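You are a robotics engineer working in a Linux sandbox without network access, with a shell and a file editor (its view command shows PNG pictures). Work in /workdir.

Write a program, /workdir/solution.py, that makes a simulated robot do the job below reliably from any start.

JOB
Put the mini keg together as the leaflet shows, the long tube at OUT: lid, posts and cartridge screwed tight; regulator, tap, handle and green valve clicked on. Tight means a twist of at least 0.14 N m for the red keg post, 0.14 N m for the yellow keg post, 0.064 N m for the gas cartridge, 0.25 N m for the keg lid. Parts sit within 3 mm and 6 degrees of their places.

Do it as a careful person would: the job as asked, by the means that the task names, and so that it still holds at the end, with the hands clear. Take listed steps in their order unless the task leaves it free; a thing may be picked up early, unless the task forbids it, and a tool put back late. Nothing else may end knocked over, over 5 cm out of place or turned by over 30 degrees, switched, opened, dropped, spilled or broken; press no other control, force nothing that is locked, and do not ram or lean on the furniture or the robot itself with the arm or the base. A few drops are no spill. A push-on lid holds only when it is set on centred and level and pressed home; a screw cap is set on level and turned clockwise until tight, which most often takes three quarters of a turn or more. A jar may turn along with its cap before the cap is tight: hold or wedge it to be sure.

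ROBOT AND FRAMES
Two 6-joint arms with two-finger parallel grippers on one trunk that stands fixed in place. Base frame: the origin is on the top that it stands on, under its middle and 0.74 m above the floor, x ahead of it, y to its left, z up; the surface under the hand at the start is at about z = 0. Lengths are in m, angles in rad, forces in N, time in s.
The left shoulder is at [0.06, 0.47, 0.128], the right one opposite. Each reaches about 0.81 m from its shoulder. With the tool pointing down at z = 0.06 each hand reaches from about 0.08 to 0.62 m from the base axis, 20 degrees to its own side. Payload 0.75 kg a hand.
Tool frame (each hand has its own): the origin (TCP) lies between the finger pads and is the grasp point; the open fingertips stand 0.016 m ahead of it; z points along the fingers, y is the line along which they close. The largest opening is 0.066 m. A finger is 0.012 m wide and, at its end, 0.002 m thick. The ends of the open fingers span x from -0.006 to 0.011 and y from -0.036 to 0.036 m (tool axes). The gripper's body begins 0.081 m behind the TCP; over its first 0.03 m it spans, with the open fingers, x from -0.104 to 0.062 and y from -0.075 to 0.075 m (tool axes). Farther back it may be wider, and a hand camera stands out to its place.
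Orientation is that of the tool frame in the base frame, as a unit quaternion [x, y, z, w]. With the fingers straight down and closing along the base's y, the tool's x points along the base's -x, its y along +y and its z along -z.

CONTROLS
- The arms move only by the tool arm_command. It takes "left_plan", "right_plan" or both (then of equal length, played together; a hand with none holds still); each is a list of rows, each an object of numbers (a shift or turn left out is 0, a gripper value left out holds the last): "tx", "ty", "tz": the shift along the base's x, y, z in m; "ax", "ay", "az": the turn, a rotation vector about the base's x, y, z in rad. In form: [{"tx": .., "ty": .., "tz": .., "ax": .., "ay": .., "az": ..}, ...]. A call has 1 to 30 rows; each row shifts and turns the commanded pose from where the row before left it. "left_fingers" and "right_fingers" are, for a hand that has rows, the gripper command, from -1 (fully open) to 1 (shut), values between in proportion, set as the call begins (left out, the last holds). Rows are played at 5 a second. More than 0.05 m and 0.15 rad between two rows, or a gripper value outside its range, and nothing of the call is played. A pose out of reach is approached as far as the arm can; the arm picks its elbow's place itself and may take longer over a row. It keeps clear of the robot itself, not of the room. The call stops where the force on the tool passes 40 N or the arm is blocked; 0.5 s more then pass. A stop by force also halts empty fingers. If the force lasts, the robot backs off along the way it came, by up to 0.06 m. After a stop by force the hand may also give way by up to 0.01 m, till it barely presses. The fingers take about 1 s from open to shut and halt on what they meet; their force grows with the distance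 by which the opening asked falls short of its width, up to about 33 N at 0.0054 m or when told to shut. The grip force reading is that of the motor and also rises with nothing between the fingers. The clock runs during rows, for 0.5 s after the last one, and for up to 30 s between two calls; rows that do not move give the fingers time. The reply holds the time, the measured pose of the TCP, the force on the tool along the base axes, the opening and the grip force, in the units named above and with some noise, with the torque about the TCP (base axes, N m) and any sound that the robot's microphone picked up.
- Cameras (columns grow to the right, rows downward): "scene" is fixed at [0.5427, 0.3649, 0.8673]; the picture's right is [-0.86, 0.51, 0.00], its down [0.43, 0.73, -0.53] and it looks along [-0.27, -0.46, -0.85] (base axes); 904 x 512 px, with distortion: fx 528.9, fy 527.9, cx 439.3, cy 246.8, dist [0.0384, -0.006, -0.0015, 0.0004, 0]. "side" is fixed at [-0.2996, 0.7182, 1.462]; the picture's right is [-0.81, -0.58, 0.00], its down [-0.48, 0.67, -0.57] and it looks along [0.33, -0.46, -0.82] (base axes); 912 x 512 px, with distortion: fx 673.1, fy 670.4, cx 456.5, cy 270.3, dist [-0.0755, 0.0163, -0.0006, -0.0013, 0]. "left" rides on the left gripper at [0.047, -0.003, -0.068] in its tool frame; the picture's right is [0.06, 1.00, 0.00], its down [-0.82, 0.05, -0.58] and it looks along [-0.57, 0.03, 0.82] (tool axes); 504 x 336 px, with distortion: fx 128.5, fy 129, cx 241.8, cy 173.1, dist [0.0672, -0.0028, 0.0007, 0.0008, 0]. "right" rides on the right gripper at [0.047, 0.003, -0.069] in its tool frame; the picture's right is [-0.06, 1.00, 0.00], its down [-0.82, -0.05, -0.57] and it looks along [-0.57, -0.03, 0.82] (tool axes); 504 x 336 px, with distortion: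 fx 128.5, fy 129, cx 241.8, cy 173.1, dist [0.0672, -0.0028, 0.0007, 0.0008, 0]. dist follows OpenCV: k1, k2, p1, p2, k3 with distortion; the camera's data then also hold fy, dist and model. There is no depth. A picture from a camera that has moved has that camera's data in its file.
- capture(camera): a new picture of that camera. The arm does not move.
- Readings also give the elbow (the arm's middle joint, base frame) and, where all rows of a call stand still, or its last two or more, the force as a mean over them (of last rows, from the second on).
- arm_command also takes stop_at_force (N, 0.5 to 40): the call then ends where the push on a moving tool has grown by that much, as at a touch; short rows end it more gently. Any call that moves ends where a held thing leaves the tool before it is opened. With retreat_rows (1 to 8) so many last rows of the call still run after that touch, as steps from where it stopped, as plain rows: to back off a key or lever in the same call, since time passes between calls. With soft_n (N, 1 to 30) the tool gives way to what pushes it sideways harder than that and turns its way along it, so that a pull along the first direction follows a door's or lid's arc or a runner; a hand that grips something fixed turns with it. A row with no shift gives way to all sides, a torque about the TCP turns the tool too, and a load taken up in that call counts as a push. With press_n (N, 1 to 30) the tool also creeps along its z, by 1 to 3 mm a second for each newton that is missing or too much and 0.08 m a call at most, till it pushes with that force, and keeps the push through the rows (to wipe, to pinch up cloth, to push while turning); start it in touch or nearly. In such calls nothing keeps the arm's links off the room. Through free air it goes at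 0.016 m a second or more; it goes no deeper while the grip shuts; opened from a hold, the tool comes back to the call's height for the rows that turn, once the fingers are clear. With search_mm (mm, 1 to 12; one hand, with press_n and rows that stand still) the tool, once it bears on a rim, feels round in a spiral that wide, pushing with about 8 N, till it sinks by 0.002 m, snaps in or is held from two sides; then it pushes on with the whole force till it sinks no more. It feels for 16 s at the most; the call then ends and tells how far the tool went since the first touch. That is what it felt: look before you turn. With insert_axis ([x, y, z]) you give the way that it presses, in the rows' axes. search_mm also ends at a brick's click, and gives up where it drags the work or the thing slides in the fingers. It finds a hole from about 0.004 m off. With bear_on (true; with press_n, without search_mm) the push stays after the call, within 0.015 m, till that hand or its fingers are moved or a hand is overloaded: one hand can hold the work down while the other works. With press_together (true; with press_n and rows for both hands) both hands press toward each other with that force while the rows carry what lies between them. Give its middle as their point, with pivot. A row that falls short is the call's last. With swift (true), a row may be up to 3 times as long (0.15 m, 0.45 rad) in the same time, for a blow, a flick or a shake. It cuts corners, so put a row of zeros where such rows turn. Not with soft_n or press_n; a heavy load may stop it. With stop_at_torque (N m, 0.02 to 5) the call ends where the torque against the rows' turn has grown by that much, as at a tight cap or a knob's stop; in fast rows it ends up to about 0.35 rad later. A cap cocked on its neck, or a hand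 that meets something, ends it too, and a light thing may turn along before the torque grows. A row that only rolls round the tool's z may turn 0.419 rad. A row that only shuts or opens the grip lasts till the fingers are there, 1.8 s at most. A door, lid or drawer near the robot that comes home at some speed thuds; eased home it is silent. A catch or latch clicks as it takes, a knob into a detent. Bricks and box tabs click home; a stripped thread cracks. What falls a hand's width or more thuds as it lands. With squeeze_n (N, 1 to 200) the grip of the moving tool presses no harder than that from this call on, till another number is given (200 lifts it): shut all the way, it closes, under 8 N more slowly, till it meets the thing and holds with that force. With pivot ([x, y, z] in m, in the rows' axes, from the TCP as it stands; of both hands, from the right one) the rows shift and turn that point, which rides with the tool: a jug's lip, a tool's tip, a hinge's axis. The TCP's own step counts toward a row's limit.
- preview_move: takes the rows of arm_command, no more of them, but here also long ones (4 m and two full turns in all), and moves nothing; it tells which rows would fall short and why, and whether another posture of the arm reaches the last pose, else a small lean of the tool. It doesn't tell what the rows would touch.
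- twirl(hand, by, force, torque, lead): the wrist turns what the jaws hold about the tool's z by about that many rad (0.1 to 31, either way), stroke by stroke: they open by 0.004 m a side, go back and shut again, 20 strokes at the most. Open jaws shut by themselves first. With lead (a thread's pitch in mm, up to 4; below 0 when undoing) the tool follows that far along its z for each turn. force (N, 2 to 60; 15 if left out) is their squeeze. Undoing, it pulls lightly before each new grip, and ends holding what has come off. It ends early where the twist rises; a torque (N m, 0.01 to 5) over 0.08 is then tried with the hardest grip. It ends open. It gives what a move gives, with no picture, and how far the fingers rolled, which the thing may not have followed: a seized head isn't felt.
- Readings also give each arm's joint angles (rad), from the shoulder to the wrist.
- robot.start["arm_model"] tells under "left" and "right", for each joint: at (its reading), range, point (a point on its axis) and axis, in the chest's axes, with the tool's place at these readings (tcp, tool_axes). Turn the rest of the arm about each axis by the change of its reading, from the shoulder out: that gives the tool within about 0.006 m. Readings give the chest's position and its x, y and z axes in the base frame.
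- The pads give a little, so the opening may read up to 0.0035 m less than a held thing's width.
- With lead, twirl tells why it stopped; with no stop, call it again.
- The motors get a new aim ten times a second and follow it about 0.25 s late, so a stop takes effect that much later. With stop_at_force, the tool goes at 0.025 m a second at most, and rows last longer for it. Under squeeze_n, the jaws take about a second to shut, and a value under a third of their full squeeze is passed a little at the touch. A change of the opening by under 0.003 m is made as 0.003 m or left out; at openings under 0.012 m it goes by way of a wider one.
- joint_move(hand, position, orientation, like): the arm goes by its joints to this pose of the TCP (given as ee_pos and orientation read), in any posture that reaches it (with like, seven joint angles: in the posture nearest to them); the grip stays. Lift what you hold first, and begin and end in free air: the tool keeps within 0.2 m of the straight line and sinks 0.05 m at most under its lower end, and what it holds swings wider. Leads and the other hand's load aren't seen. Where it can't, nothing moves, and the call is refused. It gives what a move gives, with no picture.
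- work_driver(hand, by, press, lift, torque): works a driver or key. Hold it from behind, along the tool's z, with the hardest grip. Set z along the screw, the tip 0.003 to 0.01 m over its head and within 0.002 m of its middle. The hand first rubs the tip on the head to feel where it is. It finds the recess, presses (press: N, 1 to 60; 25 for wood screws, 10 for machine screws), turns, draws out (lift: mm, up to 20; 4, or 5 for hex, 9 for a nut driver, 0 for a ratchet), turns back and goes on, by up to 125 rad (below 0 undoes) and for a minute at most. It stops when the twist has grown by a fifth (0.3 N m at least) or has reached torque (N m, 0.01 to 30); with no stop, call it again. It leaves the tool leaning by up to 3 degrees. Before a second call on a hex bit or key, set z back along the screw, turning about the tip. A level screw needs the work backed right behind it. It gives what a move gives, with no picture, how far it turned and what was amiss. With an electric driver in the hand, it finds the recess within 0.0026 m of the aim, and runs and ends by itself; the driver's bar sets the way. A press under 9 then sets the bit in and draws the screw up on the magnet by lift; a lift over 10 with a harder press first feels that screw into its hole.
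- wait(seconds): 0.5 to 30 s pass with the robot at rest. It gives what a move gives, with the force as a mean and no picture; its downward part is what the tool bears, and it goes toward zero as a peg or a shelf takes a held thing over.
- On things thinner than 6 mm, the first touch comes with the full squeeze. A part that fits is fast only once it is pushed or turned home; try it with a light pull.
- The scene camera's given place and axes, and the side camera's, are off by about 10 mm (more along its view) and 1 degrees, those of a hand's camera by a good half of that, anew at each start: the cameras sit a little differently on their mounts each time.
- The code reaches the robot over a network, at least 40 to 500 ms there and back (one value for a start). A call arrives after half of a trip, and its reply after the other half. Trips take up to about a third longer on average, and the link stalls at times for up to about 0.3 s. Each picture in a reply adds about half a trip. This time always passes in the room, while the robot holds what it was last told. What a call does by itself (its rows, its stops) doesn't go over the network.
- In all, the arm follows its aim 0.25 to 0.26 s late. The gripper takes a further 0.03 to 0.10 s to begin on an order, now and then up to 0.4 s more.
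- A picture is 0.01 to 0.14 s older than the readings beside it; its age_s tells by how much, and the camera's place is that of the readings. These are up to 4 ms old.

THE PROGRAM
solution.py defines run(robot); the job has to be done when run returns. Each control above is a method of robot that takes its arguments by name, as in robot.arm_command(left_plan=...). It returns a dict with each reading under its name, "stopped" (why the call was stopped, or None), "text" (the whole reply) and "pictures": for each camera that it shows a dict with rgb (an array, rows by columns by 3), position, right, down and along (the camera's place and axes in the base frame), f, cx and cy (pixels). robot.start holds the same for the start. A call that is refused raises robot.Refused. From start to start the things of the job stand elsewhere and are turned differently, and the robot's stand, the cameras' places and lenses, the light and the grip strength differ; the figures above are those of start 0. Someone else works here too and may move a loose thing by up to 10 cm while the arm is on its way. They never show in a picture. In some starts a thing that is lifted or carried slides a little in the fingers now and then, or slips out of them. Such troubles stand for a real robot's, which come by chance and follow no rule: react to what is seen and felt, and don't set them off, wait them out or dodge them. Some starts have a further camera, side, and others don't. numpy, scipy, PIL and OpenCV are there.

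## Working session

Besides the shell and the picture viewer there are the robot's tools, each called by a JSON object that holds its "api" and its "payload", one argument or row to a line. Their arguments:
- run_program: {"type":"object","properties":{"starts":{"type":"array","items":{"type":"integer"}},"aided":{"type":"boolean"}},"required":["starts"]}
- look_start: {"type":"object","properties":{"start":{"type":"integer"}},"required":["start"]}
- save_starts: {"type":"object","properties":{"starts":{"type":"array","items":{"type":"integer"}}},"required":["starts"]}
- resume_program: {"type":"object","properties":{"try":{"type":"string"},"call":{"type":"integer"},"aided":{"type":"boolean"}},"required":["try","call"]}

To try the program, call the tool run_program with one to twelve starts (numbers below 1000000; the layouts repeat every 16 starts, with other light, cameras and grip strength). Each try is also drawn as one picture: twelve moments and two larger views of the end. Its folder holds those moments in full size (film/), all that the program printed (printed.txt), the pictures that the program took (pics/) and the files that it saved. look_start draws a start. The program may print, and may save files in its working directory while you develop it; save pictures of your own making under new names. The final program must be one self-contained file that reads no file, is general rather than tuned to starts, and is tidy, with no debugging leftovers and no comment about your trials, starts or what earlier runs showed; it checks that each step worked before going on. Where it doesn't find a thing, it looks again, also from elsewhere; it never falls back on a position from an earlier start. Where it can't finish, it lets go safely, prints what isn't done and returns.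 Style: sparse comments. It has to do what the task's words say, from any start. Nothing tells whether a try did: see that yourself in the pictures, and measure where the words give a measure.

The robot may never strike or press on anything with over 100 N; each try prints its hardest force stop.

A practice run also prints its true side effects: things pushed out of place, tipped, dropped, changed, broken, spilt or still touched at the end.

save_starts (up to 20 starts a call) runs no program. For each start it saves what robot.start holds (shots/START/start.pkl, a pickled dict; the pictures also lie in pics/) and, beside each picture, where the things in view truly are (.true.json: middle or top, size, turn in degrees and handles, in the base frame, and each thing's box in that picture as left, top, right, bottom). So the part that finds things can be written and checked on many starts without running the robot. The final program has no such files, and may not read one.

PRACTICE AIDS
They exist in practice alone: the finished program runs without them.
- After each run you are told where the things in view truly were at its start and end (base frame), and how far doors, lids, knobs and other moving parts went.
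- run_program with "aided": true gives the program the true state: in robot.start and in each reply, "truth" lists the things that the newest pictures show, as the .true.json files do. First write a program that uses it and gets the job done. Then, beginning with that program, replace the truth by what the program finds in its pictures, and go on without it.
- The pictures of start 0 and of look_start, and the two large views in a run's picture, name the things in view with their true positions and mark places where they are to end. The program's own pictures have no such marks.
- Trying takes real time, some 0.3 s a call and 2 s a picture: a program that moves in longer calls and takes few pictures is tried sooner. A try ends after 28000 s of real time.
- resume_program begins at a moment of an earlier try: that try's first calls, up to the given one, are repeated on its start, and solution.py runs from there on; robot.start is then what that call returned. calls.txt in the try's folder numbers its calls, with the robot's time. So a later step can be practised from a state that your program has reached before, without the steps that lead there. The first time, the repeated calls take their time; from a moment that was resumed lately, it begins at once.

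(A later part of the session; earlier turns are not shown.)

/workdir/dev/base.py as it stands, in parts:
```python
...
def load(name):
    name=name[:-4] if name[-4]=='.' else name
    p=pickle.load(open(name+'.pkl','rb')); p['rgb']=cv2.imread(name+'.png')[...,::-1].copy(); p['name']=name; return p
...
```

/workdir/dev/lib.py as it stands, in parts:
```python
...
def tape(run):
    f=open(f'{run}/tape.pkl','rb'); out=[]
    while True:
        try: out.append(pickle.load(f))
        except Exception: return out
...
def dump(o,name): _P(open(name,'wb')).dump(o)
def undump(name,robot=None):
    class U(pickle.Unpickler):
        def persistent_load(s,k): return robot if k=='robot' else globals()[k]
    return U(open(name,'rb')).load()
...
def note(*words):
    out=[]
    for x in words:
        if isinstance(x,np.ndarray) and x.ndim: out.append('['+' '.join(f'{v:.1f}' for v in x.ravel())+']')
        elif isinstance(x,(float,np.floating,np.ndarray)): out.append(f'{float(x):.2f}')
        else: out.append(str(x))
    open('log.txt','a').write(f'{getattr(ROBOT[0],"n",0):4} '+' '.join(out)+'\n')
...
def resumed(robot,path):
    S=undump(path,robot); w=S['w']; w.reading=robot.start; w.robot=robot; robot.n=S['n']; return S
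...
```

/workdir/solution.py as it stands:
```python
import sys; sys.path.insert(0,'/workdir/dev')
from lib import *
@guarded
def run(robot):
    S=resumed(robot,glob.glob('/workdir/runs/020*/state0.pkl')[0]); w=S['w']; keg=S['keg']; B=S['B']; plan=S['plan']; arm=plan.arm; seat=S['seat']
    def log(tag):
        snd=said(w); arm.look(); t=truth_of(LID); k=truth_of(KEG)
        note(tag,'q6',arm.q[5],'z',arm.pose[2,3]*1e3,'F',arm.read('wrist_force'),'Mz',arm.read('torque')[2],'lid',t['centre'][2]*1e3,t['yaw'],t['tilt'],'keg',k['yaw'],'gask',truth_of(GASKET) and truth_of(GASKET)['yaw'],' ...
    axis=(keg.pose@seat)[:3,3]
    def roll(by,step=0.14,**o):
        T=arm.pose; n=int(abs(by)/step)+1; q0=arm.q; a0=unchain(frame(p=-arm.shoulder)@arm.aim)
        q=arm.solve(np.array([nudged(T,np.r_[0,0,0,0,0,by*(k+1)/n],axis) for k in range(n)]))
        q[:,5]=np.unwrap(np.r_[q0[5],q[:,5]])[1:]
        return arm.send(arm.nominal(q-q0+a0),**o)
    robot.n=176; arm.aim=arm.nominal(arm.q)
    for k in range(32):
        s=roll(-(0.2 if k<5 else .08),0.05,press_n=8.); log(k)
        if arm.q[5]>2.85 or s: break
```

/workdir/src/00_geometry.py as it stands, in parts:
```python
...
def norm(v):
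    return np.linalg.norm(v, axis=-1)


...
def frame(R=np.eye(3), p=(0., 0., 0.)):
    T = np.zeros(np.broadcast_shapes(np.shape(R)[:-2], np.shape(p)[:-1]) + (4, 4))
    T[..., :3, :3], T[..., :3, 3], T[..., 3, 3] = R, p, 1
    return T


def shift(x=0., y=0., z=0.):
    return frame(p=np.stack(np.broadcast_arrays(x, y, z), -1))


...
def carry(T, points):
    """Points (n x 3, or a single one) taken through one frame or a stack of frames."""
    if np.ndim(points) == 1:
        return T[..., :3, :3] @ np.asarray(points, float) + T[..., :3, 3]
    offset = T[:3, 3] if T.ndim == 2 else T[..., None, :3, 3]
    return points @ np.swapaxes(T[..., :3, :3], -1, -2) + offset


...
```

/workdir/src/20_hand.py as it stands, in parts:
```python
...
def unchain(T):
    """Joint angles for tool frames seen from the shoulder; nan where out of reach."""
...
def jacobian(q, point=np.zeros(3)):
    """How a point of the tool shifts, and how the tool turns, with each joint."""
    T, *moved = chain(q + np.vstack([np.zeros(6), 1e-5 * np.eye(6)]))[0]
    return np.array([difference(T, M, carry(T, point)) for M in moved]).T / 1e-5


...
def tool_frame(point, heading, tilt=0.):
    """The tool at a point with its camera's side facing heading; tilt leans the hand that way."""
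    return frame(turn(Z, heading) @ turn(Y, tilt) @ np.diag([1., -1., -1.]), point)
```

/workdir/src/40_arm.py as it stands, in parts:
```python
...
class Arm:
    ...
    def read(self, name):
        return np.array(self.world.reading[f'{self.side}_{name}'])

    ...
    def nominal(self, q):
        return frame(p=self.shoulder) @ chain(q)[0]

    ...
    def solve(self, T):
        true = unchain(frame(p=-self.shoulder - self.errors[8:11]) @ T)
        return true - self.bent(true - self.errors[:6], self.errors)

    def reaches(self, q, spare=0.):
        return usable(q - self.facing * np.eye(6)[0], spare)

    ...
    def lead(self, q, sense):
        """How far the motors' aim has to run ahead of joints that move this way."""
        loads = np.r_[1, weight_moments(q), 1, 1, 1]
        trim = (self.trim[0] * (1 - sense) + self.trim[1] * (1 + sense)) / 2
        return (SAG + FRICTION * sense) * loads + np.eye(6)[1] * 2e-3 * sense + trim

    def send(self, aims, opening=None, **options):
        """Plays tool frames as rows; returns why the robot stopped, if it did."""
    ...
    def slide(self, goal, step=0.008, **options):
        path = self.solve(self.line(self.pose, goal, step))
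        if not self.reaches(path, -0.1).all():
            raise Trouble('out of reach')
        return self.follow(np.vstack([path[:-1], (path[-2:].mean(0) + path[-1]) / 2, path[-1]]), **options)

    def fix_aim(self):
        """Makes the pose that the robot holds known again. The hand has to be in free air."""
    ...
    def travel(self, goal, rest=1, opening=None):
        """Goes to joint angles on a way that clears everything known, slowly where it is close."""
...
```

```bash
cd /workdir; cat src/70_plan.py src/80_handle.py dev/lib.py dev/sheet.py dev/calls.py
```

```text
# ---------------------------------------------------------------- choosing grasps

HEADINGS = np.arange(24) * 15 * DEG
LEANS = span(75, 7.5) * DEG
DEPTHS = np.array([13.5, 11., 8.]) * MM
PAD = np.array([(TIP[0] / MM + x, 0.2 + 0.097 * (16 - z), z) for z in np.arange(16, -30, -2.5)
                for x in np.linspace(-4.5 - 0.36 * (16 - z), 5 + 0.2 * (16 - z), 7)]) * MM
BACK_OFF = 0.028


class Grasps:
    """All ways to hold a kind of part, by grip, heading, lean and depth."""

    def __init__(self, kind):
        index = grid(*(np.arange(len(a)) for a in (kind.grips, HEADINGS, LEANS, DEPTHS)))
        self.shape = tuple(index.max(0) + 1)
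        height, width, aside = kind.grips[index[:, 0]].T
        self.lean, self.depth = LEANS[index[:, 2]], DEPTHS[index[:, 3]]
        heading = HEADINGS[index[:, 1]]
        self.width, self.opening = width, np.minimum(width + 0.014, WIDE)
        self.point = np.stack([aside * np.sin(heading), -aside * np.cos(heading), height], 1)
        self.tool = tool_frame(self.point, heading, self.lean) @ shift(-TIP[0], 0, -self.depth)
        part, self.fits = Thing(kind, np.eye(4)), np.zeros(len(index), bool)
        for w in np.unique(width):
            tools = self.tool[width == w]
            gaps = part.distance(carry(tools, both_fingers(PAD, w))).reshape(len(tools), 2, -1).min(2)
            clear = (part.distance(carry(tools, BODY_BALLS[:, :3])) > BODY_BALLS[:, 3]).all(1)
            self.fits[width == w] = ((gaps > -0.3 * MM) & (gaps < 1.2 * MM)).all(1) & clear
        self.cost = 0.5 * (self.depth - DEPTHS[-1]) / (DEPTHS[0] - DEPTHS[-1])


@functools.lru_cache(None)
def grasps_of(kind):
    return Grasps(kind)


def posture_cost(arm, q):
    """Grows near the ends of the joints' ranges and with the arm stretched out."""
    spare = np.minimum(q - arm.facing * np.eye(6)[0] - JOINT_LOW, JOINT_HIGH - q + arm.facing * np.eye(6)[0])
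    return 3 * ramp(spare.min(-1), 0.25, 0) ** 2 + 0.3 * np.abs(q[..., 3])


def access_cost(arm, tools, openings, ways, ignore):
    """How awkward it is to have the hand at these frames and to shift it by each of the ways."""
    stops = np.array([tools] + [frame(p=way) @ tools for way in ways])
    q = arm.solve(stops)
    cost = np.where(arm.reaches(q).all(0), posture_cost(arm, q).max(0), np.inf)
    for opening in np.unique(openings):
        own = np.flatnonzero(np.isfinite(cost) & (openings == opening))
        if len(own):
            centres, radii = arm.balls(q[:, own], opening)
            tips = norm(hand_balls(0)[:, :3] - TIP) < 0.02
            tips = np.r_[tips, np.zeros(len(radii) - len(tips), bool)]
            near, far = (arm.world.room(centres[:, :, k], radii[k], arm, ignore).min(0) for k in (tips, ~tips))
            cost[own] += np.where((near > 0.3 * MM) & (far > 2 * MM),
                                  4 * ramp(near, 2.5 * MM, 0) ** 2 + 6 * ramp(far, 14 * MM, 0) ** 2, np.inf)
    return cost


def pick_costs(arm, part):
    grasps = grasps_of(part.kind)
    tools = part.pose @ grasps.tool
    cost = np.full(len(tools), np.inf)
    own = grasps.fits & (tools[:, 2, 2] < -0.15) & (np.abs(tools[:, 2, 1]) < 0.55)
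    rise = UP * (0.035 if part.pose[2, 2] > 0.95 and part.pose[2, 3] > 2 * MM else 0.015)
    cost[own] = (access_cost(arm, tools[own], grasps.opening[own], [-BACK_OFF * tools[own, :3, 2], rise], [part])
                 + grasps.cost[own] + 4 * np.abs(tools[own, 2, 1]))
    return cost.reshape(grasps.shape)


def place_costs(arm, kind, seat, rise, ignore=()):
    """By the hand's heading at the seat, whichever way the part is turned there."""
    grasps = grasps_of(kind)
    tools = seat @ grasps.tool
    cost = access_cost(arm, tools, grasps.width + 0.008, [-BACK_OFF * tools[:, :3, 2], UP * rise], ignore)
    return (cost + 1.5 * grasps.lean ** 2).reshape(grasps.shape)


class Plan:
    """The best way for one arm to take a part to a seat, at which it is turned by yaw."""

    def __init__(self, arm, pick, place, kind, yaw_cost):
        steps = np.arange(len(HEADINGS))
        total = pick[:, :, None] + place[:, None] + yaw_cost[steps - steps[:, None]][..., None, None]
        grip, taken, put, lean, depth = np.unravel_index(total.argmin(), total.shape)
        grasps = grasps_of(kind)
        k = np.ravel_multi_index((grip, taken, lean, depth), grasps.shape)
        self.arm, self.cost, self.yaw = arm, total.min(), HEADINGS[put - taken]
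        self.tool, self.point, self.lean = grasps.tool[k], grasps.point[k], grasps.lean[k]
        self.width, self.opening, self.depth = grasps.width[k], grasps.opening[k], grasps.depth[k]
# ---------------------------------------------------------------- handling parts

def note(*words):
    pass


def shown(name, picture, *fits):
    pass


class Bench:
    """The keg, the parts on it and those still on the table."""

    def __init__(self, world, keg):
        self.world, self.keg, self.seated = world, keg, []

    def near(self, point, without=(), reach=0.15):
        return [t for t in self.world.things if t not in without and t.distance(point) < reach]

    def sight_keg(self, picture, point):
        """The keg's pose as this picture shows it, best near a point of the keg."""
        things = [(self.keg, np.eye(4))] + [(part, part.seat) for part in self.seated]
        arm = picture.arm
        held = [(arm.load.kind.bodies, picture.tool @ arm.grip)] if arm.load else []

        def edges(picture, T):
            found = [edge_points(picture, thing.kind.bodies, T @ seat,
                                 held + [(o.kind.bodies, T @ s) for o, s in things if o is not thing],
                                 2.5 if thing is not self.keg else 4) for thing, seat in things]
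            return np.vstack([P for P, _ in found]), np.vstack([t for _, t in found])

        doubt = np.array([0.004, 0.004, 0.002, 0.01, 0.01, 0.03])
        return Fit([picture], edges, self.keg.pose, point, doubt, (5, 3, 2, 1.5), slack=(0, 0))

    def move_keg(self, T):
        self.keg.pose = flat_pose(T)
        for part in self.seated:
            part.pose = self.keg.pose @ part.seat

    def sight_load(self, picture, plan, wide=True):
        arm = picture.arm
        T = picture.tool @ arm.grip
        doubt = np.array([0.0015, 0.0004, 0.0015, 0.04, 0.08, 0.03])
        blockers = blockers_of(self.near(T[:3, 3], [arm.load], 0.03))
        return Fit([picture], edges_of(arm.load.kind, blockers), T, plan.point, doubt,
                   (4, 3, 2, 1.5) if wide else (2, 1.5), picture.tool[:3, :3], slack=(0, 0))

    def pick(self, part, plan):
        arm, pictures = plan.arm, []
        blockers = blockers_of(self.near(part.middle, [part], 0.05))
        goal = part.pose @ plan.tool
        arm.travel(arm.solve(goal @ shift(z=-BACK_OFF)), 2, plan.opening)
        for back in (0.009, 0):
            pictures.append(arm.look())
            fit = fit_resting(part.kind, part.pose, pictures, blockers, (4, 3, 2, 1.5))
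            shown('pick', pictures[-1], (part.kind, fit.pose))
            note('pick fit', fit.score, difference(part.pose, fit.pose, part.middle) * 1e3)
            part.pose = fit.pose
            goal = part.pose @ plan.tool
            if not back:
                arm.settle(goal @ shift(z=-0.009), TIP, 0.7 * MM, 2 * MM, 2)
            arm.slide(goal @ shift(z=-back), rest=2)
        miss = arm.settle(goal, TIP, 0.7 * MM, 1 * MM, 2)
        arm.set_fingers(0, part.kind.squeeze)
        grip = inverse(arm.pose) @ part.pose
        arm.load, arm.grip = part, shift(y=-carry(grip, plan.point)[1]) @ grip
        note('shut', miss * 1e3, arm.opening * 1e3, plan.width * 1e3, arm.read('grasp_force'))
        arm.slide(shift(z=0.035) @ goal, rest=2)
        picture = arm.look()
        fit = self.sight_load(picture, plan)
        shown('held', picture, (part.kind, fit.pose))
        note('held', fit.score, arm.opening * 1e3, difference(arm.grip, inverse(picture.tool) @ fit.pose, TIP) * 1e3)
        arm.grip = inverse(picture.tool) @ fit.pose

    def aim(self, plan, seat, height, wide=False):
        """Looks at the held part and the keg; gives the tool frame that has the part over its seat."""
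        arm = plan.arm
        picture = arm.look()
        load = self.sight_load(picture, plan, wide)
        note('load', load.score, difference(arm.grip, inverse(picture.tool) @ load.pose, TIP) * 1e3, load.spread * 1e3)
        arm.grip = inverse(picture.tool) @ load.pose
        keg = self.sight_keg(picture, seat[:3, 3])
        note('keg', keg.score, difference(self.keg.pose, keg.pose, keg.about) * 1e3, keg.spread * 1e3)
        shown('aim', picture, (arm.load.kind, load.pose), (KEG, keg.pose))
        self.move_keg(keg.pose)
        return keg.pose @ seat @ shift(z=height) @ inverse(arm.grip)

    def hover(self, plan, seat, height):
        arm = plan.arm
        arm.travel(arm.solve(self.keg.pose @ seat @ shift(z=height + 0.012) @ inverse(arm.grip)), 2)
        arm.slide(self.aim(plan, seat, height + 0.004, True), rest=2)
        goal = self.aim(plan, seat, height)
        foot = arm.grip[:3, 3]
        miss = arm.settle(goal, foot, 0.35 * MM, 1.5 * MM)
        note('hover', miss * 1e3)
        return goal

    def let_go(self, plan, seat):
        arm, part = plan.arm, plan.arm.load
        arm.set_fingers(min(plan.width + 0.008, WIDE))
        arm.load, part.seat, part.pose = None, seat, self.keg.pose @ seat
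        self.seated.append(part)
        arm.slide(arm.pose @ shift(z=-BACK_OFF), rest=2)
"""loads the concatenated sources as this module's namespace, plus drawing helpers"""
import os
os.environ.setdefault('OPENBLAS_NUM_THREADS','1')
import glob, pickle, json, time, sys
for _f in sorted(glob.glob('/workdir/src/*.py')): exec(compile(open(_f).read(),_f,'exec'))
np.set_printoptions(precision=4, suppress=True, linewidth=170)
def montage(ims,cols,out='/workdir/tmp/a.png'):
    h=max(i.shape[0] for i in ims); w=max(i.shape[1] for i in ims)
    M=np.zeros((h*((len(ims)+cols-1)//cols),w*cols,3),np.uint8)
    for k,i in enumerate(ims): M[k//cols*h:k//cols*h+i.shape[0],k%cols*w:k%cols*w+i.shape[1]]=i
    cv2.imwrite(out,M[...,::-1])
def draw(p,uvs=(),size=400,box=None,text='',gamma=1,pad=8,rgb=None):
    """box: (x0,y0,x1,y1), 'auto' (round the first point set) or None (whole)"""
    rgb=p.rgb if rgb is None else rgb
    if isinstance(box,str):
        if len(uvs[0]): lo,hi=uvs[0].min(0),uvs[0].max(0); r=(hi-lo).max()/2+pad; c=(lo+hi)/2; box=np.r_[c-r,c+r]
        else: box=None
    if box is None: box=(0,0,rgb.shape[1],rgb.shape[0])
    s=size/(box[2]-box[0]); A=np.array([[s,0,-box[0]*s],[0,s,-box[1]*s]],float)
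    im=cv2.warpAffine(rgb,A,(size,int((box[3]-box[1])*s+.5)),flags=cv2.INTER_CUBIC)
    if gamma!=1: im=(255*(im/255.)**gamma).astype(np.uint8)
    for uv,col in zip(uvs,[(0,255,0),(255,0,255),(0,255,255),(0,0,255),(255,255,0)]*9):
        for u in np.reshape(uv,(-1,2)): cv2.circle(im,tuple(np.round(np.clip((u-box[:2])*s,-999,9999)*16).astype(int)),13,col,-1,cv2.LINE_AA,4)
    if text: cv2.putText(im,text,(3,13),0,.45,(0,0,0),3); cv2.putText(im,text,(3,13),0,.45,(255,255,255),1)
    return im
def oldpic(f):
    d=pickle.load(open(f[:-4]+'.pkl','rb')); d['rgb']=cv2.imread(f)[...,::-1].copy(); p=Picture(d); p.state=d['state']; p.truth=d['truth']; return p
class Tape:
    """records every reply for replay"""
    def __init__(s,robot):
        s.robot=robot; s.start=robot.start; s.Refused=robot.Refused; s.n=0; s.f=open('tape.pkl','wb'); pickle.dump(('start',{},robot.start),s.f); s.t0=time.time()
    def __getattr__(s,name):
        if name.startswith('__'): raise AttributeError(name)
        def call(**k):
            s.n+=1
            try: r=getattr(s.robot,name)(**k)
            except s.Refused as e:
                print('REFUSED',name,e); pickle.dump((name,k,{'refused':str(e)}),s.f); raise
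            lean=dict(r); lean['pictures']={c:{**p,'rgb':cv2.imencode('.png',p['rgb'])[1]} for c,p in (r.get('pictures') or {}).items()}
            pickle.dump((name,k,lean),s.f); s.f.flush(); s.last=r
            if r.get('truth'): s.truth=r['truth']
            if r.get('stopped'): print('  [stop]',s.n,name,r['stopped'])
            return r
        return call
def tape(run):
    f=open(f'{run}/tape.pkl','rb'); out=[]
    while True:
        try: out.append(pickle.load(f))
        except Exception: return out
def unpack(r):
    r=dict(r); r['pictures']={c:{**p,'rgb':cv2.imdecode(p['rgb'],1)} for c,p in r['pictures'].items()}; return r
class Replay:
    class Refused(Exception): pass
    def __init__(s,run,n=0): s.T=tape(run); s.start=s.T[0][2]; s.n=n
    def __getattr__(s,name):
        if name.startswith('__'): raise AttributeError(name)
        def call(**k):
            s.n+=1; n,_,r=s.T[s.n]
            assert n==name,(s.n,n,name)
            if 'refused' in r: raise s.Refused(r['refused'])
            if r.get('truth'): s.truth=r['truth']
            return unpack(r)
        return call
class _P(pickle.Pickler):
    def persistent_id(s,o):
        if isinstance(o,(Tape,Replay)): return 'robot'
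        if isinstance(o,Kind):
            for k,v in globals().items():
                if v is o: return k
    def reducer_override(s,o):
        if isinstance(o,Picture):
            d={k:v for k,v in o.__dict__.items() if k not in('cache','rgb','free')}
            return _pic,(cv2.imencode('.png',o.rgb)[1],cv2.imencode('.png',o.free)[1]),d
        return NotImplemented
def _pic(rgb,free):
    p=Picture.__new__(Picture); p.rgb=cv2.imdecode(rgb,1); p.free=cv2.imdecode(free,0); return p
def dump(o,name): _P(open(name,'wb')).dump(o)
def undump(name,robot=None):
    class U(pickle.Unpickler):
        def persistent_load(s,k): return robot if k=='robot' else globals()[k]
    return U(open(name,'rb')).load()
def truths(start):
    out={}
    for f in glob.glob(f'/workdir/shots/{start%16}/pics/*.true.json'):
        for t in json.load(open(f))['things']: out[t['name'],tuple(t['centre'])]=t
    return list(out.values())
def start_no(): return int(os.getcwd().split('start')[-1].split('_')[0])

NAMES={'lid gasket':GASKET,'keg lid':LID,'relief valve':VALVE,'short dip tube':SHORT_TUBE,'long dip tube':LONG_TUBE,'poppet valve':POPPET,'red keg post':RED_POST,'yellow keg post':YELLOW_POST,'gas regulator':REGULATOR,'tap coupler':TAP,'tap handle':HANDLE,'gas cartridge':CARTRIDGE,'tube block':TUBE_BLOCK,'cartridge block':CARTRIDGE_BLOCK,'valve block':VALVE_BLOCK}

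# ---- debugging hooks
SHOWN=[0]; ROBOT=[None]
def note(*words):
    out=[]
    for x in words:
        if isinstance(x,np.ndarray) and x.ndim: out.append('['+' '.join(f'{v:.1f}' for v in x.ravel())+']')
        elif isinstance(x,(float,np.floating,np.ndarray)): out.append(f'{float(x):.2f}')
        else: out.append(str(x))
    open('log.txt','a').write(f'{getattr(ROBOT[0],"n",0):4} '+' '.join(out)+'\n')
def shown(name,picture,*fits):
    os.makedirs('my',exist_ok=True); SHOWN[0]+=1
    uvs=[picture.project(edge_points(picture,k.bodies,T,spacing=4)[0]) for k,T in fits]
    k,T=fits[0]; u=picture.project(carry(T,k.skin if hasattr(k,'skin') else KEG.bodies[0].corners())); lo,hi=u.min(0),u.max(0); r=max((hi-lo).max()/2+14,32); c=(lo+hi)/2; box=np.r_[c-r,c+r]
    n=getattr(ROBOT[0],"n",0)
    im=np.hstack([draw(picture,(),300,box,f'{n} {name}'),draw(picture,uvs,300,box)])
    cv2.imwrite(f'my/{n:04}_{name}.png',im[...,::-1])
def truth_of(kind,near=None):
    tr=[t for t in getattr(ROBOT[0],'truth',[]) if NAMES.get(t['name']) is kind or (kind is KEG and t['name']=='mini keg')]
    if near is not None: tr.sort(key=lambda t:norm(near-t['centre']))
    return tr[0] if tr else None
def say_truth(kind,near=None):
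    t=truth_of(kind,near); k=truth_of(KEG)
    if t and k:
        rel=turn(Z,-k['yaw']*DEG)@(np.array(t['centre'])-[*k['centre'][:2],0])
        note('TRUTH',kind.name,rel*1e3,'yaw',t['yaw'],'tilt',t['tilt'],'keg',np.array(k['centre'])*1e3,k['yaw'],k['tilt'],{a:b for a,b in t.items() if a not in('name','centre','size','yaw','tilt','box','foot_top_z')} or '')
    else: note('TRUTH none',kind.name,t)
Solid.bore=-1.
def guarded(f):
    def run(robot):
        robot=ROBOT[0]=Tape(robot)
        try: f(robot)
        except Exception as e:
            import traceback; note(traceback.format_exc()[-900:]); print('EXC',repr(e)[:150])
    return run
def resumed(robot,path):
    S=undump(path,robot); w=S['w']; w.reading=robot.start; w.robot=robot; robot.n=S['n']; return S
def said(w): return [l for l in w.reading['text'].split('\n') if not l.startswith(('left','right','clock','chest'))]
def true_pose(p):
    t=truth_of(p.kind,p.middle); return frame(p=np.r_[np.array(t['centre'])[:2]-p.middle[:2],0])@p.pose
def best_plan(w,keg,p,seat,lift=0,rise=0.02,arms=None):
    low=carry(p.pose,p.kind.skin)[:,2].min(); p.pose=shift(z=-low+(.004 if any(hasattr(t.kind,'holes') and t.distance(p.pose[:3,3]+UP*.005)<0 for t in w.things) else 0))@p.pose
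    yc=np.where(HEADINGS==0,0,0 if p.kind.round else 3.)
    plan=min([Plan(a,pick_costs(a,p),place_costs(a,p.kind,keg.pose@seat@shift(z=lift),rise,[p]),p.kind,yc) for a in arms or w.arms],key=lambda p:p.cost)
    note('====',p.kind.name,plan.arm.side,'cost',plan.cost,'lean',plan.lean/DEG,'depth',plan.depth*1e3,'at',plan.point*1e3,'yaw',plan.yaw/DEG,'low',low*1e3)
    assert np.isfinite(plan.cost); return plan
def fetch(B,p,plan,seat,height):
    arm=plan.arm; park(B.world.other(arm))
    for k in range(4):
        try:
            B.pick(p,plan); return B.hover(plan,seat,height)
        except Stopped as e:
            assert 'left the tool' in str(e)
            note('LOST'); arm.load=None; arm.set_fingers(plan.opening); arm.look(); say_truth(p.kind,p.middle); p.pose=true_pose(p)
import sys; sys.path.insert(0,'/workdir/dev')
from lib import *
# usage: sheet.py rundir [from [to [pattern]]]
run=glob.glob('/workdir/runs/'+sys.argv[1]+'*')[0]; a=int(sys.argv[2]) if len(sys.argv)>2 else 0; b=int(sys.argv[3]) if len(sys.argv)>3 else 99999
fs=[f for f in sorted(glob.glob(run+'/my/*'+(sys.argv[4] if len(sys.argv)>4 else '')+'*.png')) if a<=int(os.path.basename(f)[:4])<=b][:15]
if fs: montage([cv2.imread(f)[...,::-1] for f in fs],3 if len(fs)>4 else 2); print(len(fs))
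import sys; sys.path.insert(0,'/workdir/dev')
from lib import *
# usage: calls.py rundir first last   (numbers as in log.txt; base = n at resume)
run=glob.glob('/workdir/runs/'+sys.argv[1]+'*')[0]; T=tape(run); base=int(sys.argv[4]) if len(sys.argv)>4 else 0
for i in range(int(sys.argv[2])-base,min(int(sys.argv[3])-base+1,len(T))):
    n,k,r=T[i]
    if n=='capture': continue
    side='left' if 'left_plan' in k or k.get('hand')=='left' else 'right'
    kk={a:(len(b) if a.endswith('plan') else np.round(b,3).tolist() if not isinstance(b,str) else b) for a,b in k.items()}
    tot=np.sum([[x[c] for c in('tx','ty','tz','ax','ay','az')] for x in k[side+'_plan']],0)*1e3 if side+'_plan' in k else np.zeros(0)
    g=lambda x:np.array(r.get(f'{side}_{x}',0))
    print(i+base,n[:5],kk,tot.round(1),'t',r.get('clock'),'p',(g('ee_pos')*1e3).round(1),'F',g('wrist_force'),'M',g('torque'),'o',(g('opening')*1e3).round(1),g('grasp_force'),[l for l in r.get('text','').split('\n') if not l.startswith(('left_','right_','clock','chest'))])
```

View /workdir/start0/pics/000_scene.png

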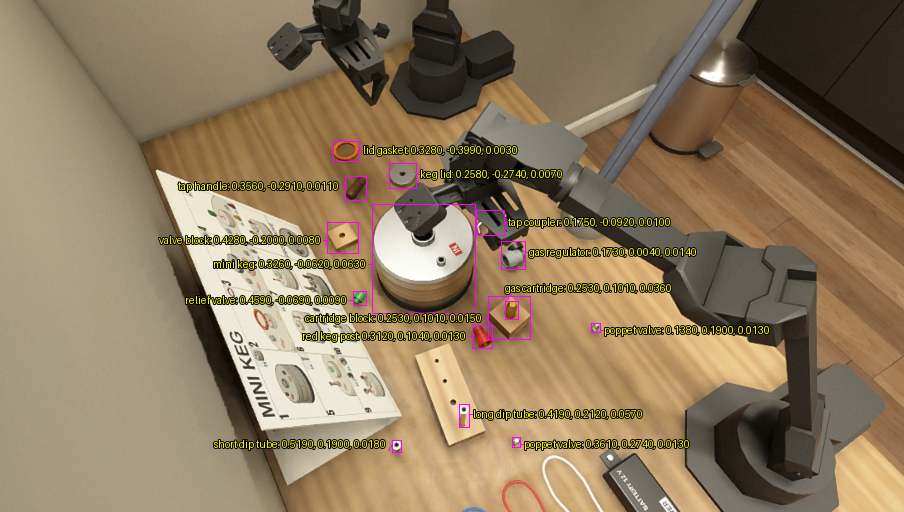

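```bash
cd /workdir; ls -t tmp/*.py | head -8; grep -l "scene{" tmp/*.py; cat $(grep -l "dump(.*scene" tmp/*.py | head -1); cat runs/010_start16/solution.py 2>/dev/null | head -30; ls runs/010_start16 runs/022_start16; df -h /workdir | tail -1; du -sh runs
```

```text
tmp/s2.py
tmp/s1.py
tmp/p1.py
tmp/mk_scene.py
tmp/d1.py
tmp/k2.py
tmp/k1.py
tmp/f4.py
tmp/mk_scene.py
tmp/p1.py
# scenes with true poses (from detections where right) for offline planning
import sys; sys.path.insert(0,'/workdir/dev')
from lib import *
for s in map(int,sys.argv[1:]):
    S=undump(f'runs/010_start{s}/state.pkl'); keg=S['keg']; pics=S['pics']; w=S['w']
    leaf=Thing(LEAFLET,find_leaflet(pics,keg).pose)
    G=Ground(pics,WORK_LOW,WORK_HIGH,keg=keg); known=[w.things[0],keg,leaf]
    parts=find_parts(PARTS,G,known,0.1)
    bl=[]
    for k in BLOCKS: bl.append(find_block(k,G,known+bl,parts))
    w.things=known+bl+parts
    dump(dict(w=w,keg=keg,parts=parts,n=S['n'],guesses=G.guesses),f'tmp/scene{s}.pkl')
import sys; sys.path.insert(0,'/workdir/dev')
from lib import *
def run(robot):
    robot=Tape(robot); w=World(robot); t0=time.process_time()
    keg,sights,unknown=get_ready(w); t1=w.reading['clock']
    pics=survey(w,keg,w.arms,WORK_LOW,WORK_HIGH,10)
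    print('keg',keg.pose[:2,3],t1,w.reading['clock'],len(pics),time.process_time()-t0,time.time()-robot.t0,robot.n)
    dump(dict(w=w,keg=keg,sights=sights,pics=pics,n=robot.n),'state.pkl')
runs/010_start16:
calls.txt
film
film.png
pics
printed.txt
solution.py
state.pkl
tape.pkl

runs/022_start16:
calls.txt
film
film.png
log.txt
pics
printed.txt
solution.py
tape.pkl
/dev/vda        252G  2.5G   79G   4% /
1006M	runs
```

```bash
cd /workdir; cat > tmp/kp.py <<'E'
import sys; sys.path.insert(0,'/workdir/dev')
from lib import *
w=undump('tmp/scene16.pkl')['w']
X_=[];Y_=[]
for run in glob.glob('runs/01[1-9]_*')+glob.glob('runs/020*'):
    T=tape(run)
    for arm in w.arms:
        prev=None; s=arm.side
        for n,k,r in T:
            if 'clock' not in r: continue
            w.reading=r; q=arm.q; J=jacobian(q); tau=J.T@np.r_[arm.read('wrist_force'),arm.read('torque')]
            if n=='arm_command' and s+'_plan' in k and prev is not None and not r['stopped'] and 'press_n' not in k:
                tot=np.sum([[x[c] for c in('tx','ty','tz','ax','ay','az')] for x in k[s+'_plan']],0)
                if norm(tot[:3])<0.012 and norm(tot[3:])<0.04 and norm(tot)>1e-5:
                    da=np.linalg.solve(J,tot); X_.append(da-(q-prev[0])); Y_.append(tau-prev[1])
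            prev=q,tau
X_=np.array(X_);Y_=np.array(Y_);print(len(X_))
for j in range(6):
    x,y=X_[:,j],Y_[:,j]; k=(x@y)/(x@x); print(j,round(k,1),round(y@y/(x@y),1),'corr',np.corrcoef(x,y)[0,1].round(2),'sx',(x.std()*1e3).round(1))
E
python3 tmp/kp.py
```

```text
267
0 -25.8 -1232.0 corr -0.15 sx 2.1
1 -40.5 -242.8 corr -0.41 sx 6.4
2 -101.1 -842.0 corr -0.35 sx 3.5
3 -7.5 -163.7 corr -0.21 sx 4.0
4 -59.3 -404.2 corr -0.38 sx 3.7
5 -0.7 -125.6 corr -0.08 sx 4.0
```

```bash
cd /workdir; cat > solution.py <<'E'
import sys; sys.path.insert(0,'/workdir/dev')
from lib import *
@guarded
def run(robot):
    S=resumed(robot,'/workdir/tmp/scene16.pkl'); w=S['w']; arm=w.arms[0]; out=[]
    p=np.array([0.43,-0.47,0.0])
    for heading,lean in ((0,0),(0,-40),(90,40),(60,-35),(180,30)):
        T=tool_frame(p,heading*DEG,lean*DEG)@frame(p=-TIP)
        q=arm.solve(shift(z=.03)@T)
        if not arm.reaches(q): note('skip',heading,lean); continue
        arm.travel(q,2,0.); arm.fix_aim(); arm.slide(shift(z=.004)@T,rest=2)
        a0=arm.aim
        for k in list(range(0,9))+[6,4,2,0]:
            if arm.send([shift(z=-.002*k)@a0]*3): break
            q=arm.q; J=jacobian(q); F=np.r_[arm.read('wrist_force'),arm.read('torque')]
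            d=unchain(frame(p=-arm.shoulder)@arm.aim)-q
            out.append((heading,lean,k,q,d,J.T@F,F,carry(arm.pose,TIP)))
        arm.slide(shift(z=.04)@T)
    pickle.dump(out,open('kp.pkl','wb'))
E
```

```text
(no output)
```

{"api": "resume_program", "payload": {
  "try": "010_start16",
  "call": 91
}}

```text
start 16: the program ran to its end; ended at 216 s after 29 calls; force stops 1, the hardest at 40 N; side effects: none; picture: runs/024_start16/film.png
truly, at the start (base frame, m): mini keg middle [0.326, -0.062, 0.063], turned -90.0 degrees; short dip tube middle [0.519, 0.19, 0.018], turned -118.0 degrees; long dip tube middle [0.419, 0.212, 0.057], turned -100.0 degrees; poppet valve middle [0.361, 0.274, 0.013], turned -21.0 degrees; poppet valve middle [0.138, 0.19, 0.013], turned 131.0 degrees; lid gasket middle [0.328, -0.399, 0.003], turned 13.0 degrees; keg lid middle [0.258, -0.274, 0.007], turned 99.0 degrees; relief valve middle [0.459, -0.069, 0.009], turned 28.0 degrees; red keg post middle [0.312, 0.104, 0.013], turned -96.0 degrees; yellow keg post middle [0.283, -0.195, 0.013], turned 162.0 degrees; gas regulator middle [0.173, 0.004, 0.014], turned 138.0 degrees; tap coupler middle [0.175, -0.092, 0.01], turned -13.0 degrees; tap handle middle [0.356, -0.291, 0.011], turned -148.0 degrees; gas cartridge middle [0.253, 0.101, 0.036], turned -80.0 degrees; cartridge block middle [0.253, 0.101, 0.015], turned -80.0 degrees; tube block middle [0.41, 0.159, 0.011], turned -100.0 degrees
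truly, at the end (base frame, m): mini keg middle [0.326, -0.062, 0.063], turned -90.0 degrees; short dip tube middle [0.519, 0.19, 0.018], turned -118.0 degrees; long dip tube middle [0.419, 0.212, 0.057], turned -100.0 degrees; poppet valve middle [0.361, 0.274, 0.013], turned -21.0 degrees; poppet valve middle [0.138, 0.19, 0.013], turned 131.0 degrees; lid gasket middle [0.328, -0.399, 0.003], turned 13.0 degrees; keg lid middle [0.258, -0.274, 0.007], turned 99.0 degrees; relief valve middle [0.459, -0.069, 0.009], turned 28.0 degrees; red keg post middle [0.312, 0.104, 0.013], turned -96.0 degrees; yellow keg post middle [0.283, -0.195, 0.013], turned 162.0 degrees; gas regulator middle [0.173, 0.004, 0.014], turned 138.0 degrees; tap coupler middle [0.175, -0.092, 0.01], turned -13.0 degrees; tap handle middle [0.356, -0.291, 0.011], turned -148.0 degrees; gas cartridge middle [0.253, 0.101, 0.036], turned -80.0 degrees; white lead middle [0.329, 0.384, 0.003]; white plug middle [0.309, 0.481, 0.006], turned -180.0 degrees
  [stop] 119 arm_command stopped in row 3 (right hand): the force on the tool passed its limit at 40 N (the readings are from after the stop); the commanded pose is now the measured one
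```

```bash
cd /workdir; cat > tmp/kp2.py <<'E'
import sys; sys.path.insert(0,'/workdir/dev')
from lib import *
np.set_printoptions(precision=1)
out=pickle.load(open('runs/024_start16/kp.pkl','rb'))
for h,l,k,q,d,tau,F,tip in out: print(h,l,k,'d',d*1e3,'tau',tau,'F',F[:3],'tip',tip*1e3)
E
python3 tmp/kp2.py; cat runs/024_start16/log.txt
```

```text
90 40 0 d [ 0.4 -0.1  0.7 -6.6 -4.3  9.1] tau [ 0.3 -2.3 -1.  -0.3  0.7  0. ] F [-0.8  1.   6.9] tip [ 430.4 -469.     5.8]
90 40 1 d [-0.5  4.4  0.4 -5.8 -8.  12. ] tau [ 0.2 -3.5 -0.5 -0.3  1.6 -0. ] F [-4.4  0.5 11.2] tip [ 430.4 -469.     5.8]
90 40 2 d [ -1.3   8.3   0.9  -5.8 -11.9  11.9] tau [ 0.4 -4.6 -0.6 -0.4  2.1 -0. ] F [-6.   0.8 14.7] tip [ 430.4 -469.     5.6]
90 40 3 d [ -2.7  11.7   1.4  -4.1 -16.7  13.8] tau [ 0.7 -6.1 -1.2 -0.5  2.6 -0. ] F [-7.1  1.8 19.4] tip [ 430.5 -469.     5.5]
90 40 4 d [ -4.2  15.7   1.9  -3.3 -22.1  16.7] tau [ 0.6 -7.  -0.8 -0.5  3.3 -0.1] F [-9.7  1.3 22.8] tip [ 430.4 -468.9    5.6]
90 40 5 d [ -4.7  19.9   2.3  -3.3 -26.1  16.5] tau [ 0.4 -7.6 -0.9 -0.7  3.6 -0.1] F [-10.1   0.9  24.9] tip [ 430.5 -469.     5.5]
90 40 6 d [ -5.8  23.8   2.9  -3.4 -31.   18.4] tau [ 1.  -8.6 -0.8 -0.5  4.1 -0.1] F [-12.6   2.4  28.1] tip [ 430.4 -468.9    5.5]
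90 40 7 d [ -6.2  28.3   2.1  -3.1 -34.7  19.3] tau [ 0.7 -9.3 -0.8 -0.7  4.7 -0.1] F [-13.6   1.6  30.9] tip [ 430.2 -469.1    5.3]
90 40 8 d [ -7.   32.6   2.2  -2.8 -38.7  21.2] tau [  0.5 -10.4  -0.4  -0.7   5.5  -0.1] F [-16.4   1.   34.8] tip [ 430.2 -469.1    5.2]
90 40 6 d [ -7.5  23.2   0.5   2.1 -30.9  13.4] tau [ 1.  -9.  -1.2 -0.7  4.2 -0.1] F [-12.    2.5  29.4] tip [ 430.3 -469.2    5.3]
90 40 4 d [ -7.7  14.1  -1.    5.2 -22.9   5.7] tau [ 0.6 -7.9 -1.4 -0.8  3.5 -0. ] F [-9.4  1.4 25.4] tip [ 430.3 -469.1    5.4]
90 40 2 d [ -7.6   5.2  -2.7   8.4 -14.8   2.9] tau [ 0.4 -5.2 -1.  -0.7  2.2 -0. ] F [-5.7  0.7 16.4] tip [ 430.3 -469.2    5.5]
90 40 0 d [-7.  -3.3 -3.9  9.9 -6.6  1.1] tau [ 0.  -3.6 -1.1 -0.7  1.4  0. ] F [-2.3  0.1 10.9] tip [ 430.3 -469.1    5.7]
60 -35 0 d [-0.7 -4.1  2.7  4.  -9.8  0.8] tau [-0.1 -1.6 -0.6  0.1  0.4 -0.1] F [-1.6 -0.4  5.1] tip [ 430.4 -469.6    5.1]
60 -35 1 d [ -0.1   0.7   3.3   6.5 -13.8  -6.5] tau [-0.6 -3.9 -1.5  0.4  1.  -0. ] F [-3.5 -1.8 12.6] tip [ 430.5 -469.5    5. ]
60 -35 2 d [  0.3   6.9   1.8   7.5 -15.5  -6.9] tau [-0.6 -5.  -0.9  0.2  1.7 -0. ] F [-7.9 -1.8 16.9] tip [ 430.4 -469.5    4.9]
60 -35 3 d [  1.7  12.1   1.4   7.6 -19.4  -7.3] tau [-0.1 -6.2 -0.7  0.3  2.5 -0. ] F [-10.7  -0.6  21.7] tip [ 430.4 -469.5    4.8]
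60 -35 4 d [  2.3  17.8   0.5   8.4 -21.8  -9.8] tau [-0.5 -7.1 -0.4  0.1  2.9 -0. ] F [-13.7  -1.7  25.2] tip [ 430.4 -469.5    4.7]
60 -35 5 d [  4.5  22.8   0.1   8.3 -26.1 -10.3] tau [-0.6 -8.5 -0.3  0.2  3.5  0. ] F [-17.   -1.8  30.1] tip [ 430.4 -469.7    4.7]
60 -35 6 d [  5.   28.4   0.3  12.3 -29.7 -14.9] tau [-0.8 -9.  -0.5  0.2  3.5  0. ] F [-17.4  -2.3  31.6] tip [ 430.4 -469.8    4.6]
  91 skip 0 0
  91 skip 0 -40
 120 skip 180 30
```

```bash
cd /workdir; cat > solution.py <<'E'
import sys; sys.path.insert(0,'/workdir/dev')
from lib import *
K=np.array([100., 250., 227., 80., 127., 40.])
@guarded
def run(robot):
    S=resumed(robot,'/workdir/tmp/scene16.pkl'); w=S['w']; arm=w.arms[0]; out=[]
    p=np.array([0.43,-0.47,0.0])
    for heading,lean in ((180,0),(90,0),(90,20),(90,55),(90,-55),(180,-45)):
        T=tool_frame(p,heading*DEG,lean*DEG)@frame(p=-TIP)
        q=arm.solve(shift(z=.03)@T)
        if not arm.reaches(q): note('skip',heading,lean); continue
        try: arm.travel(q,2,0.)
        except Trouble: note('no way',heading,lean); continue
        arm.slide(shift(z=.012)@T,rest=2); arm.slide(shift(z=.001+.005*np.sin(abs(lean)*DEG))@T,step=.003,rest=2)
        q0=arm.q
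        for k in [4,8,14,20,26,14,4]:
            d=jacobian(q0,TIP).T@np.array([0,0,-k,0,0,0])/K
            if arm.send([arm.nominal(q0+d+arm.lead(q0,np.clip(d/.002,-1,1)))]*3): break
            q=arm.q; J=jacobian(q); F=np.r_[arm.read('wrist_force'),arm.read('torque')]
            d=unchain(frame(p=-arm.shoulder)@arm.aim)-q
            out.append((heading,lean,k,q,d,J.T@F,F,carry(arm.pose,TIP)))
        arm.slide(shift(z=.04)@T)
    pickle.dump(out,open('kp.pkl','wb'))
E
```

```text
(no output)
```

{"api": "resume_program", "payload": {
  "try": "010_start16",
  "call": 91
}}

```text
start 16: the program ran to its end; ended at 280 s after 66 calls; force stops 0; side effects: none; picture: runs/025_start16/film.png
truly, at the start (base frame, m): mini keg middle [0.326, -0.062, 0.063], turned -90.0 degrees; short dip tube middle [0.519, 0.19, 0.018], turned -118.0 degrees; long dip tube middle [0.419, 0.212, 0.057], turned -100.0 degrees; poppet valve middle [0.361, 0.274, 0.013], turned -21.0 degrees; poppet valve middle [0.138, 0.19, 0.013], turned 131.0 degrees; lid gasket middle [0.328, -0.399, 0.003], turned 13.0 degrees; keg lid middle [0.258, -0.274, 0.007], turned 99.0 degrees; relief valve middle [0.459, -0.069, 0.009], turned 28.0 degrees; red keg post middle [0.312, 0.104, 0.013], turned -96.0 degrees; yellow keg post middle [0.283, -0.195, 0.013], turned 162.0 degrees; gas regulator middle [0.173, 0.004, 0.014], turned 138.0 degrees; tap coupler middle [0.175, -0.092, 0.01], turned -13.0 degrees; tap handle middle [0.356, -0.291, 0.011], turned -148.0 degrees; gas cartridge middle [0.253, 0.101, 0.036], turned -80.0 degrees; cartridge block middle [0.253, 0.101, 0.015], turned -80.0 degrees; tube block middle [0.41, 0.159, 0.011], turned -100.0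 degrees
truly, at the end (base frame, m): mini keg middle [0.326, -0.062, 0.063], turned -90.0 degrees; short dip tube middle [0.519, 0.19, 0.018], turned -118.0 degrees; long dip tube middle [0.419, 0.212, 0.057], turned -100.0 degrees; poppet valve middle [0.361, 0.274, 0.013], turned -21.0 degrees; poppet valve middle [0.138, 0.19, 0.013], turned 131.0 degrees; lid gasket middle [0.328, -0.399, 0.003], turned 13.0 degrees; keg lid middle [0.258, -0.274, 0.007], turned 99.0 degrees; relief valve middle [0.459, -0.069, 0.009], turned 28.0 degrees; red keg post middle [0.312, 0.104, 0.013], turned -96.0 degrees; yellow keg post middle [0.283, -0.195, 0.013], turned 162.0 degrees; gas regulator middle [0.173, 0.004, 0.014], turned 138.0 degrees; tap coupler middle [0.175, -0.092, 0.01], turned -13.0 degrees; tap handle middle [0.356, -0.291, 0.011], turned -148.0 degrees; gas cartridge middle [0.253, 0.101, 0.036], turned -80.0 degrees; white lead middle [0.329, 0.384, 0.003]; white plug middle [0.309, 0.481, 0.006], turned -180.0 degrees
```

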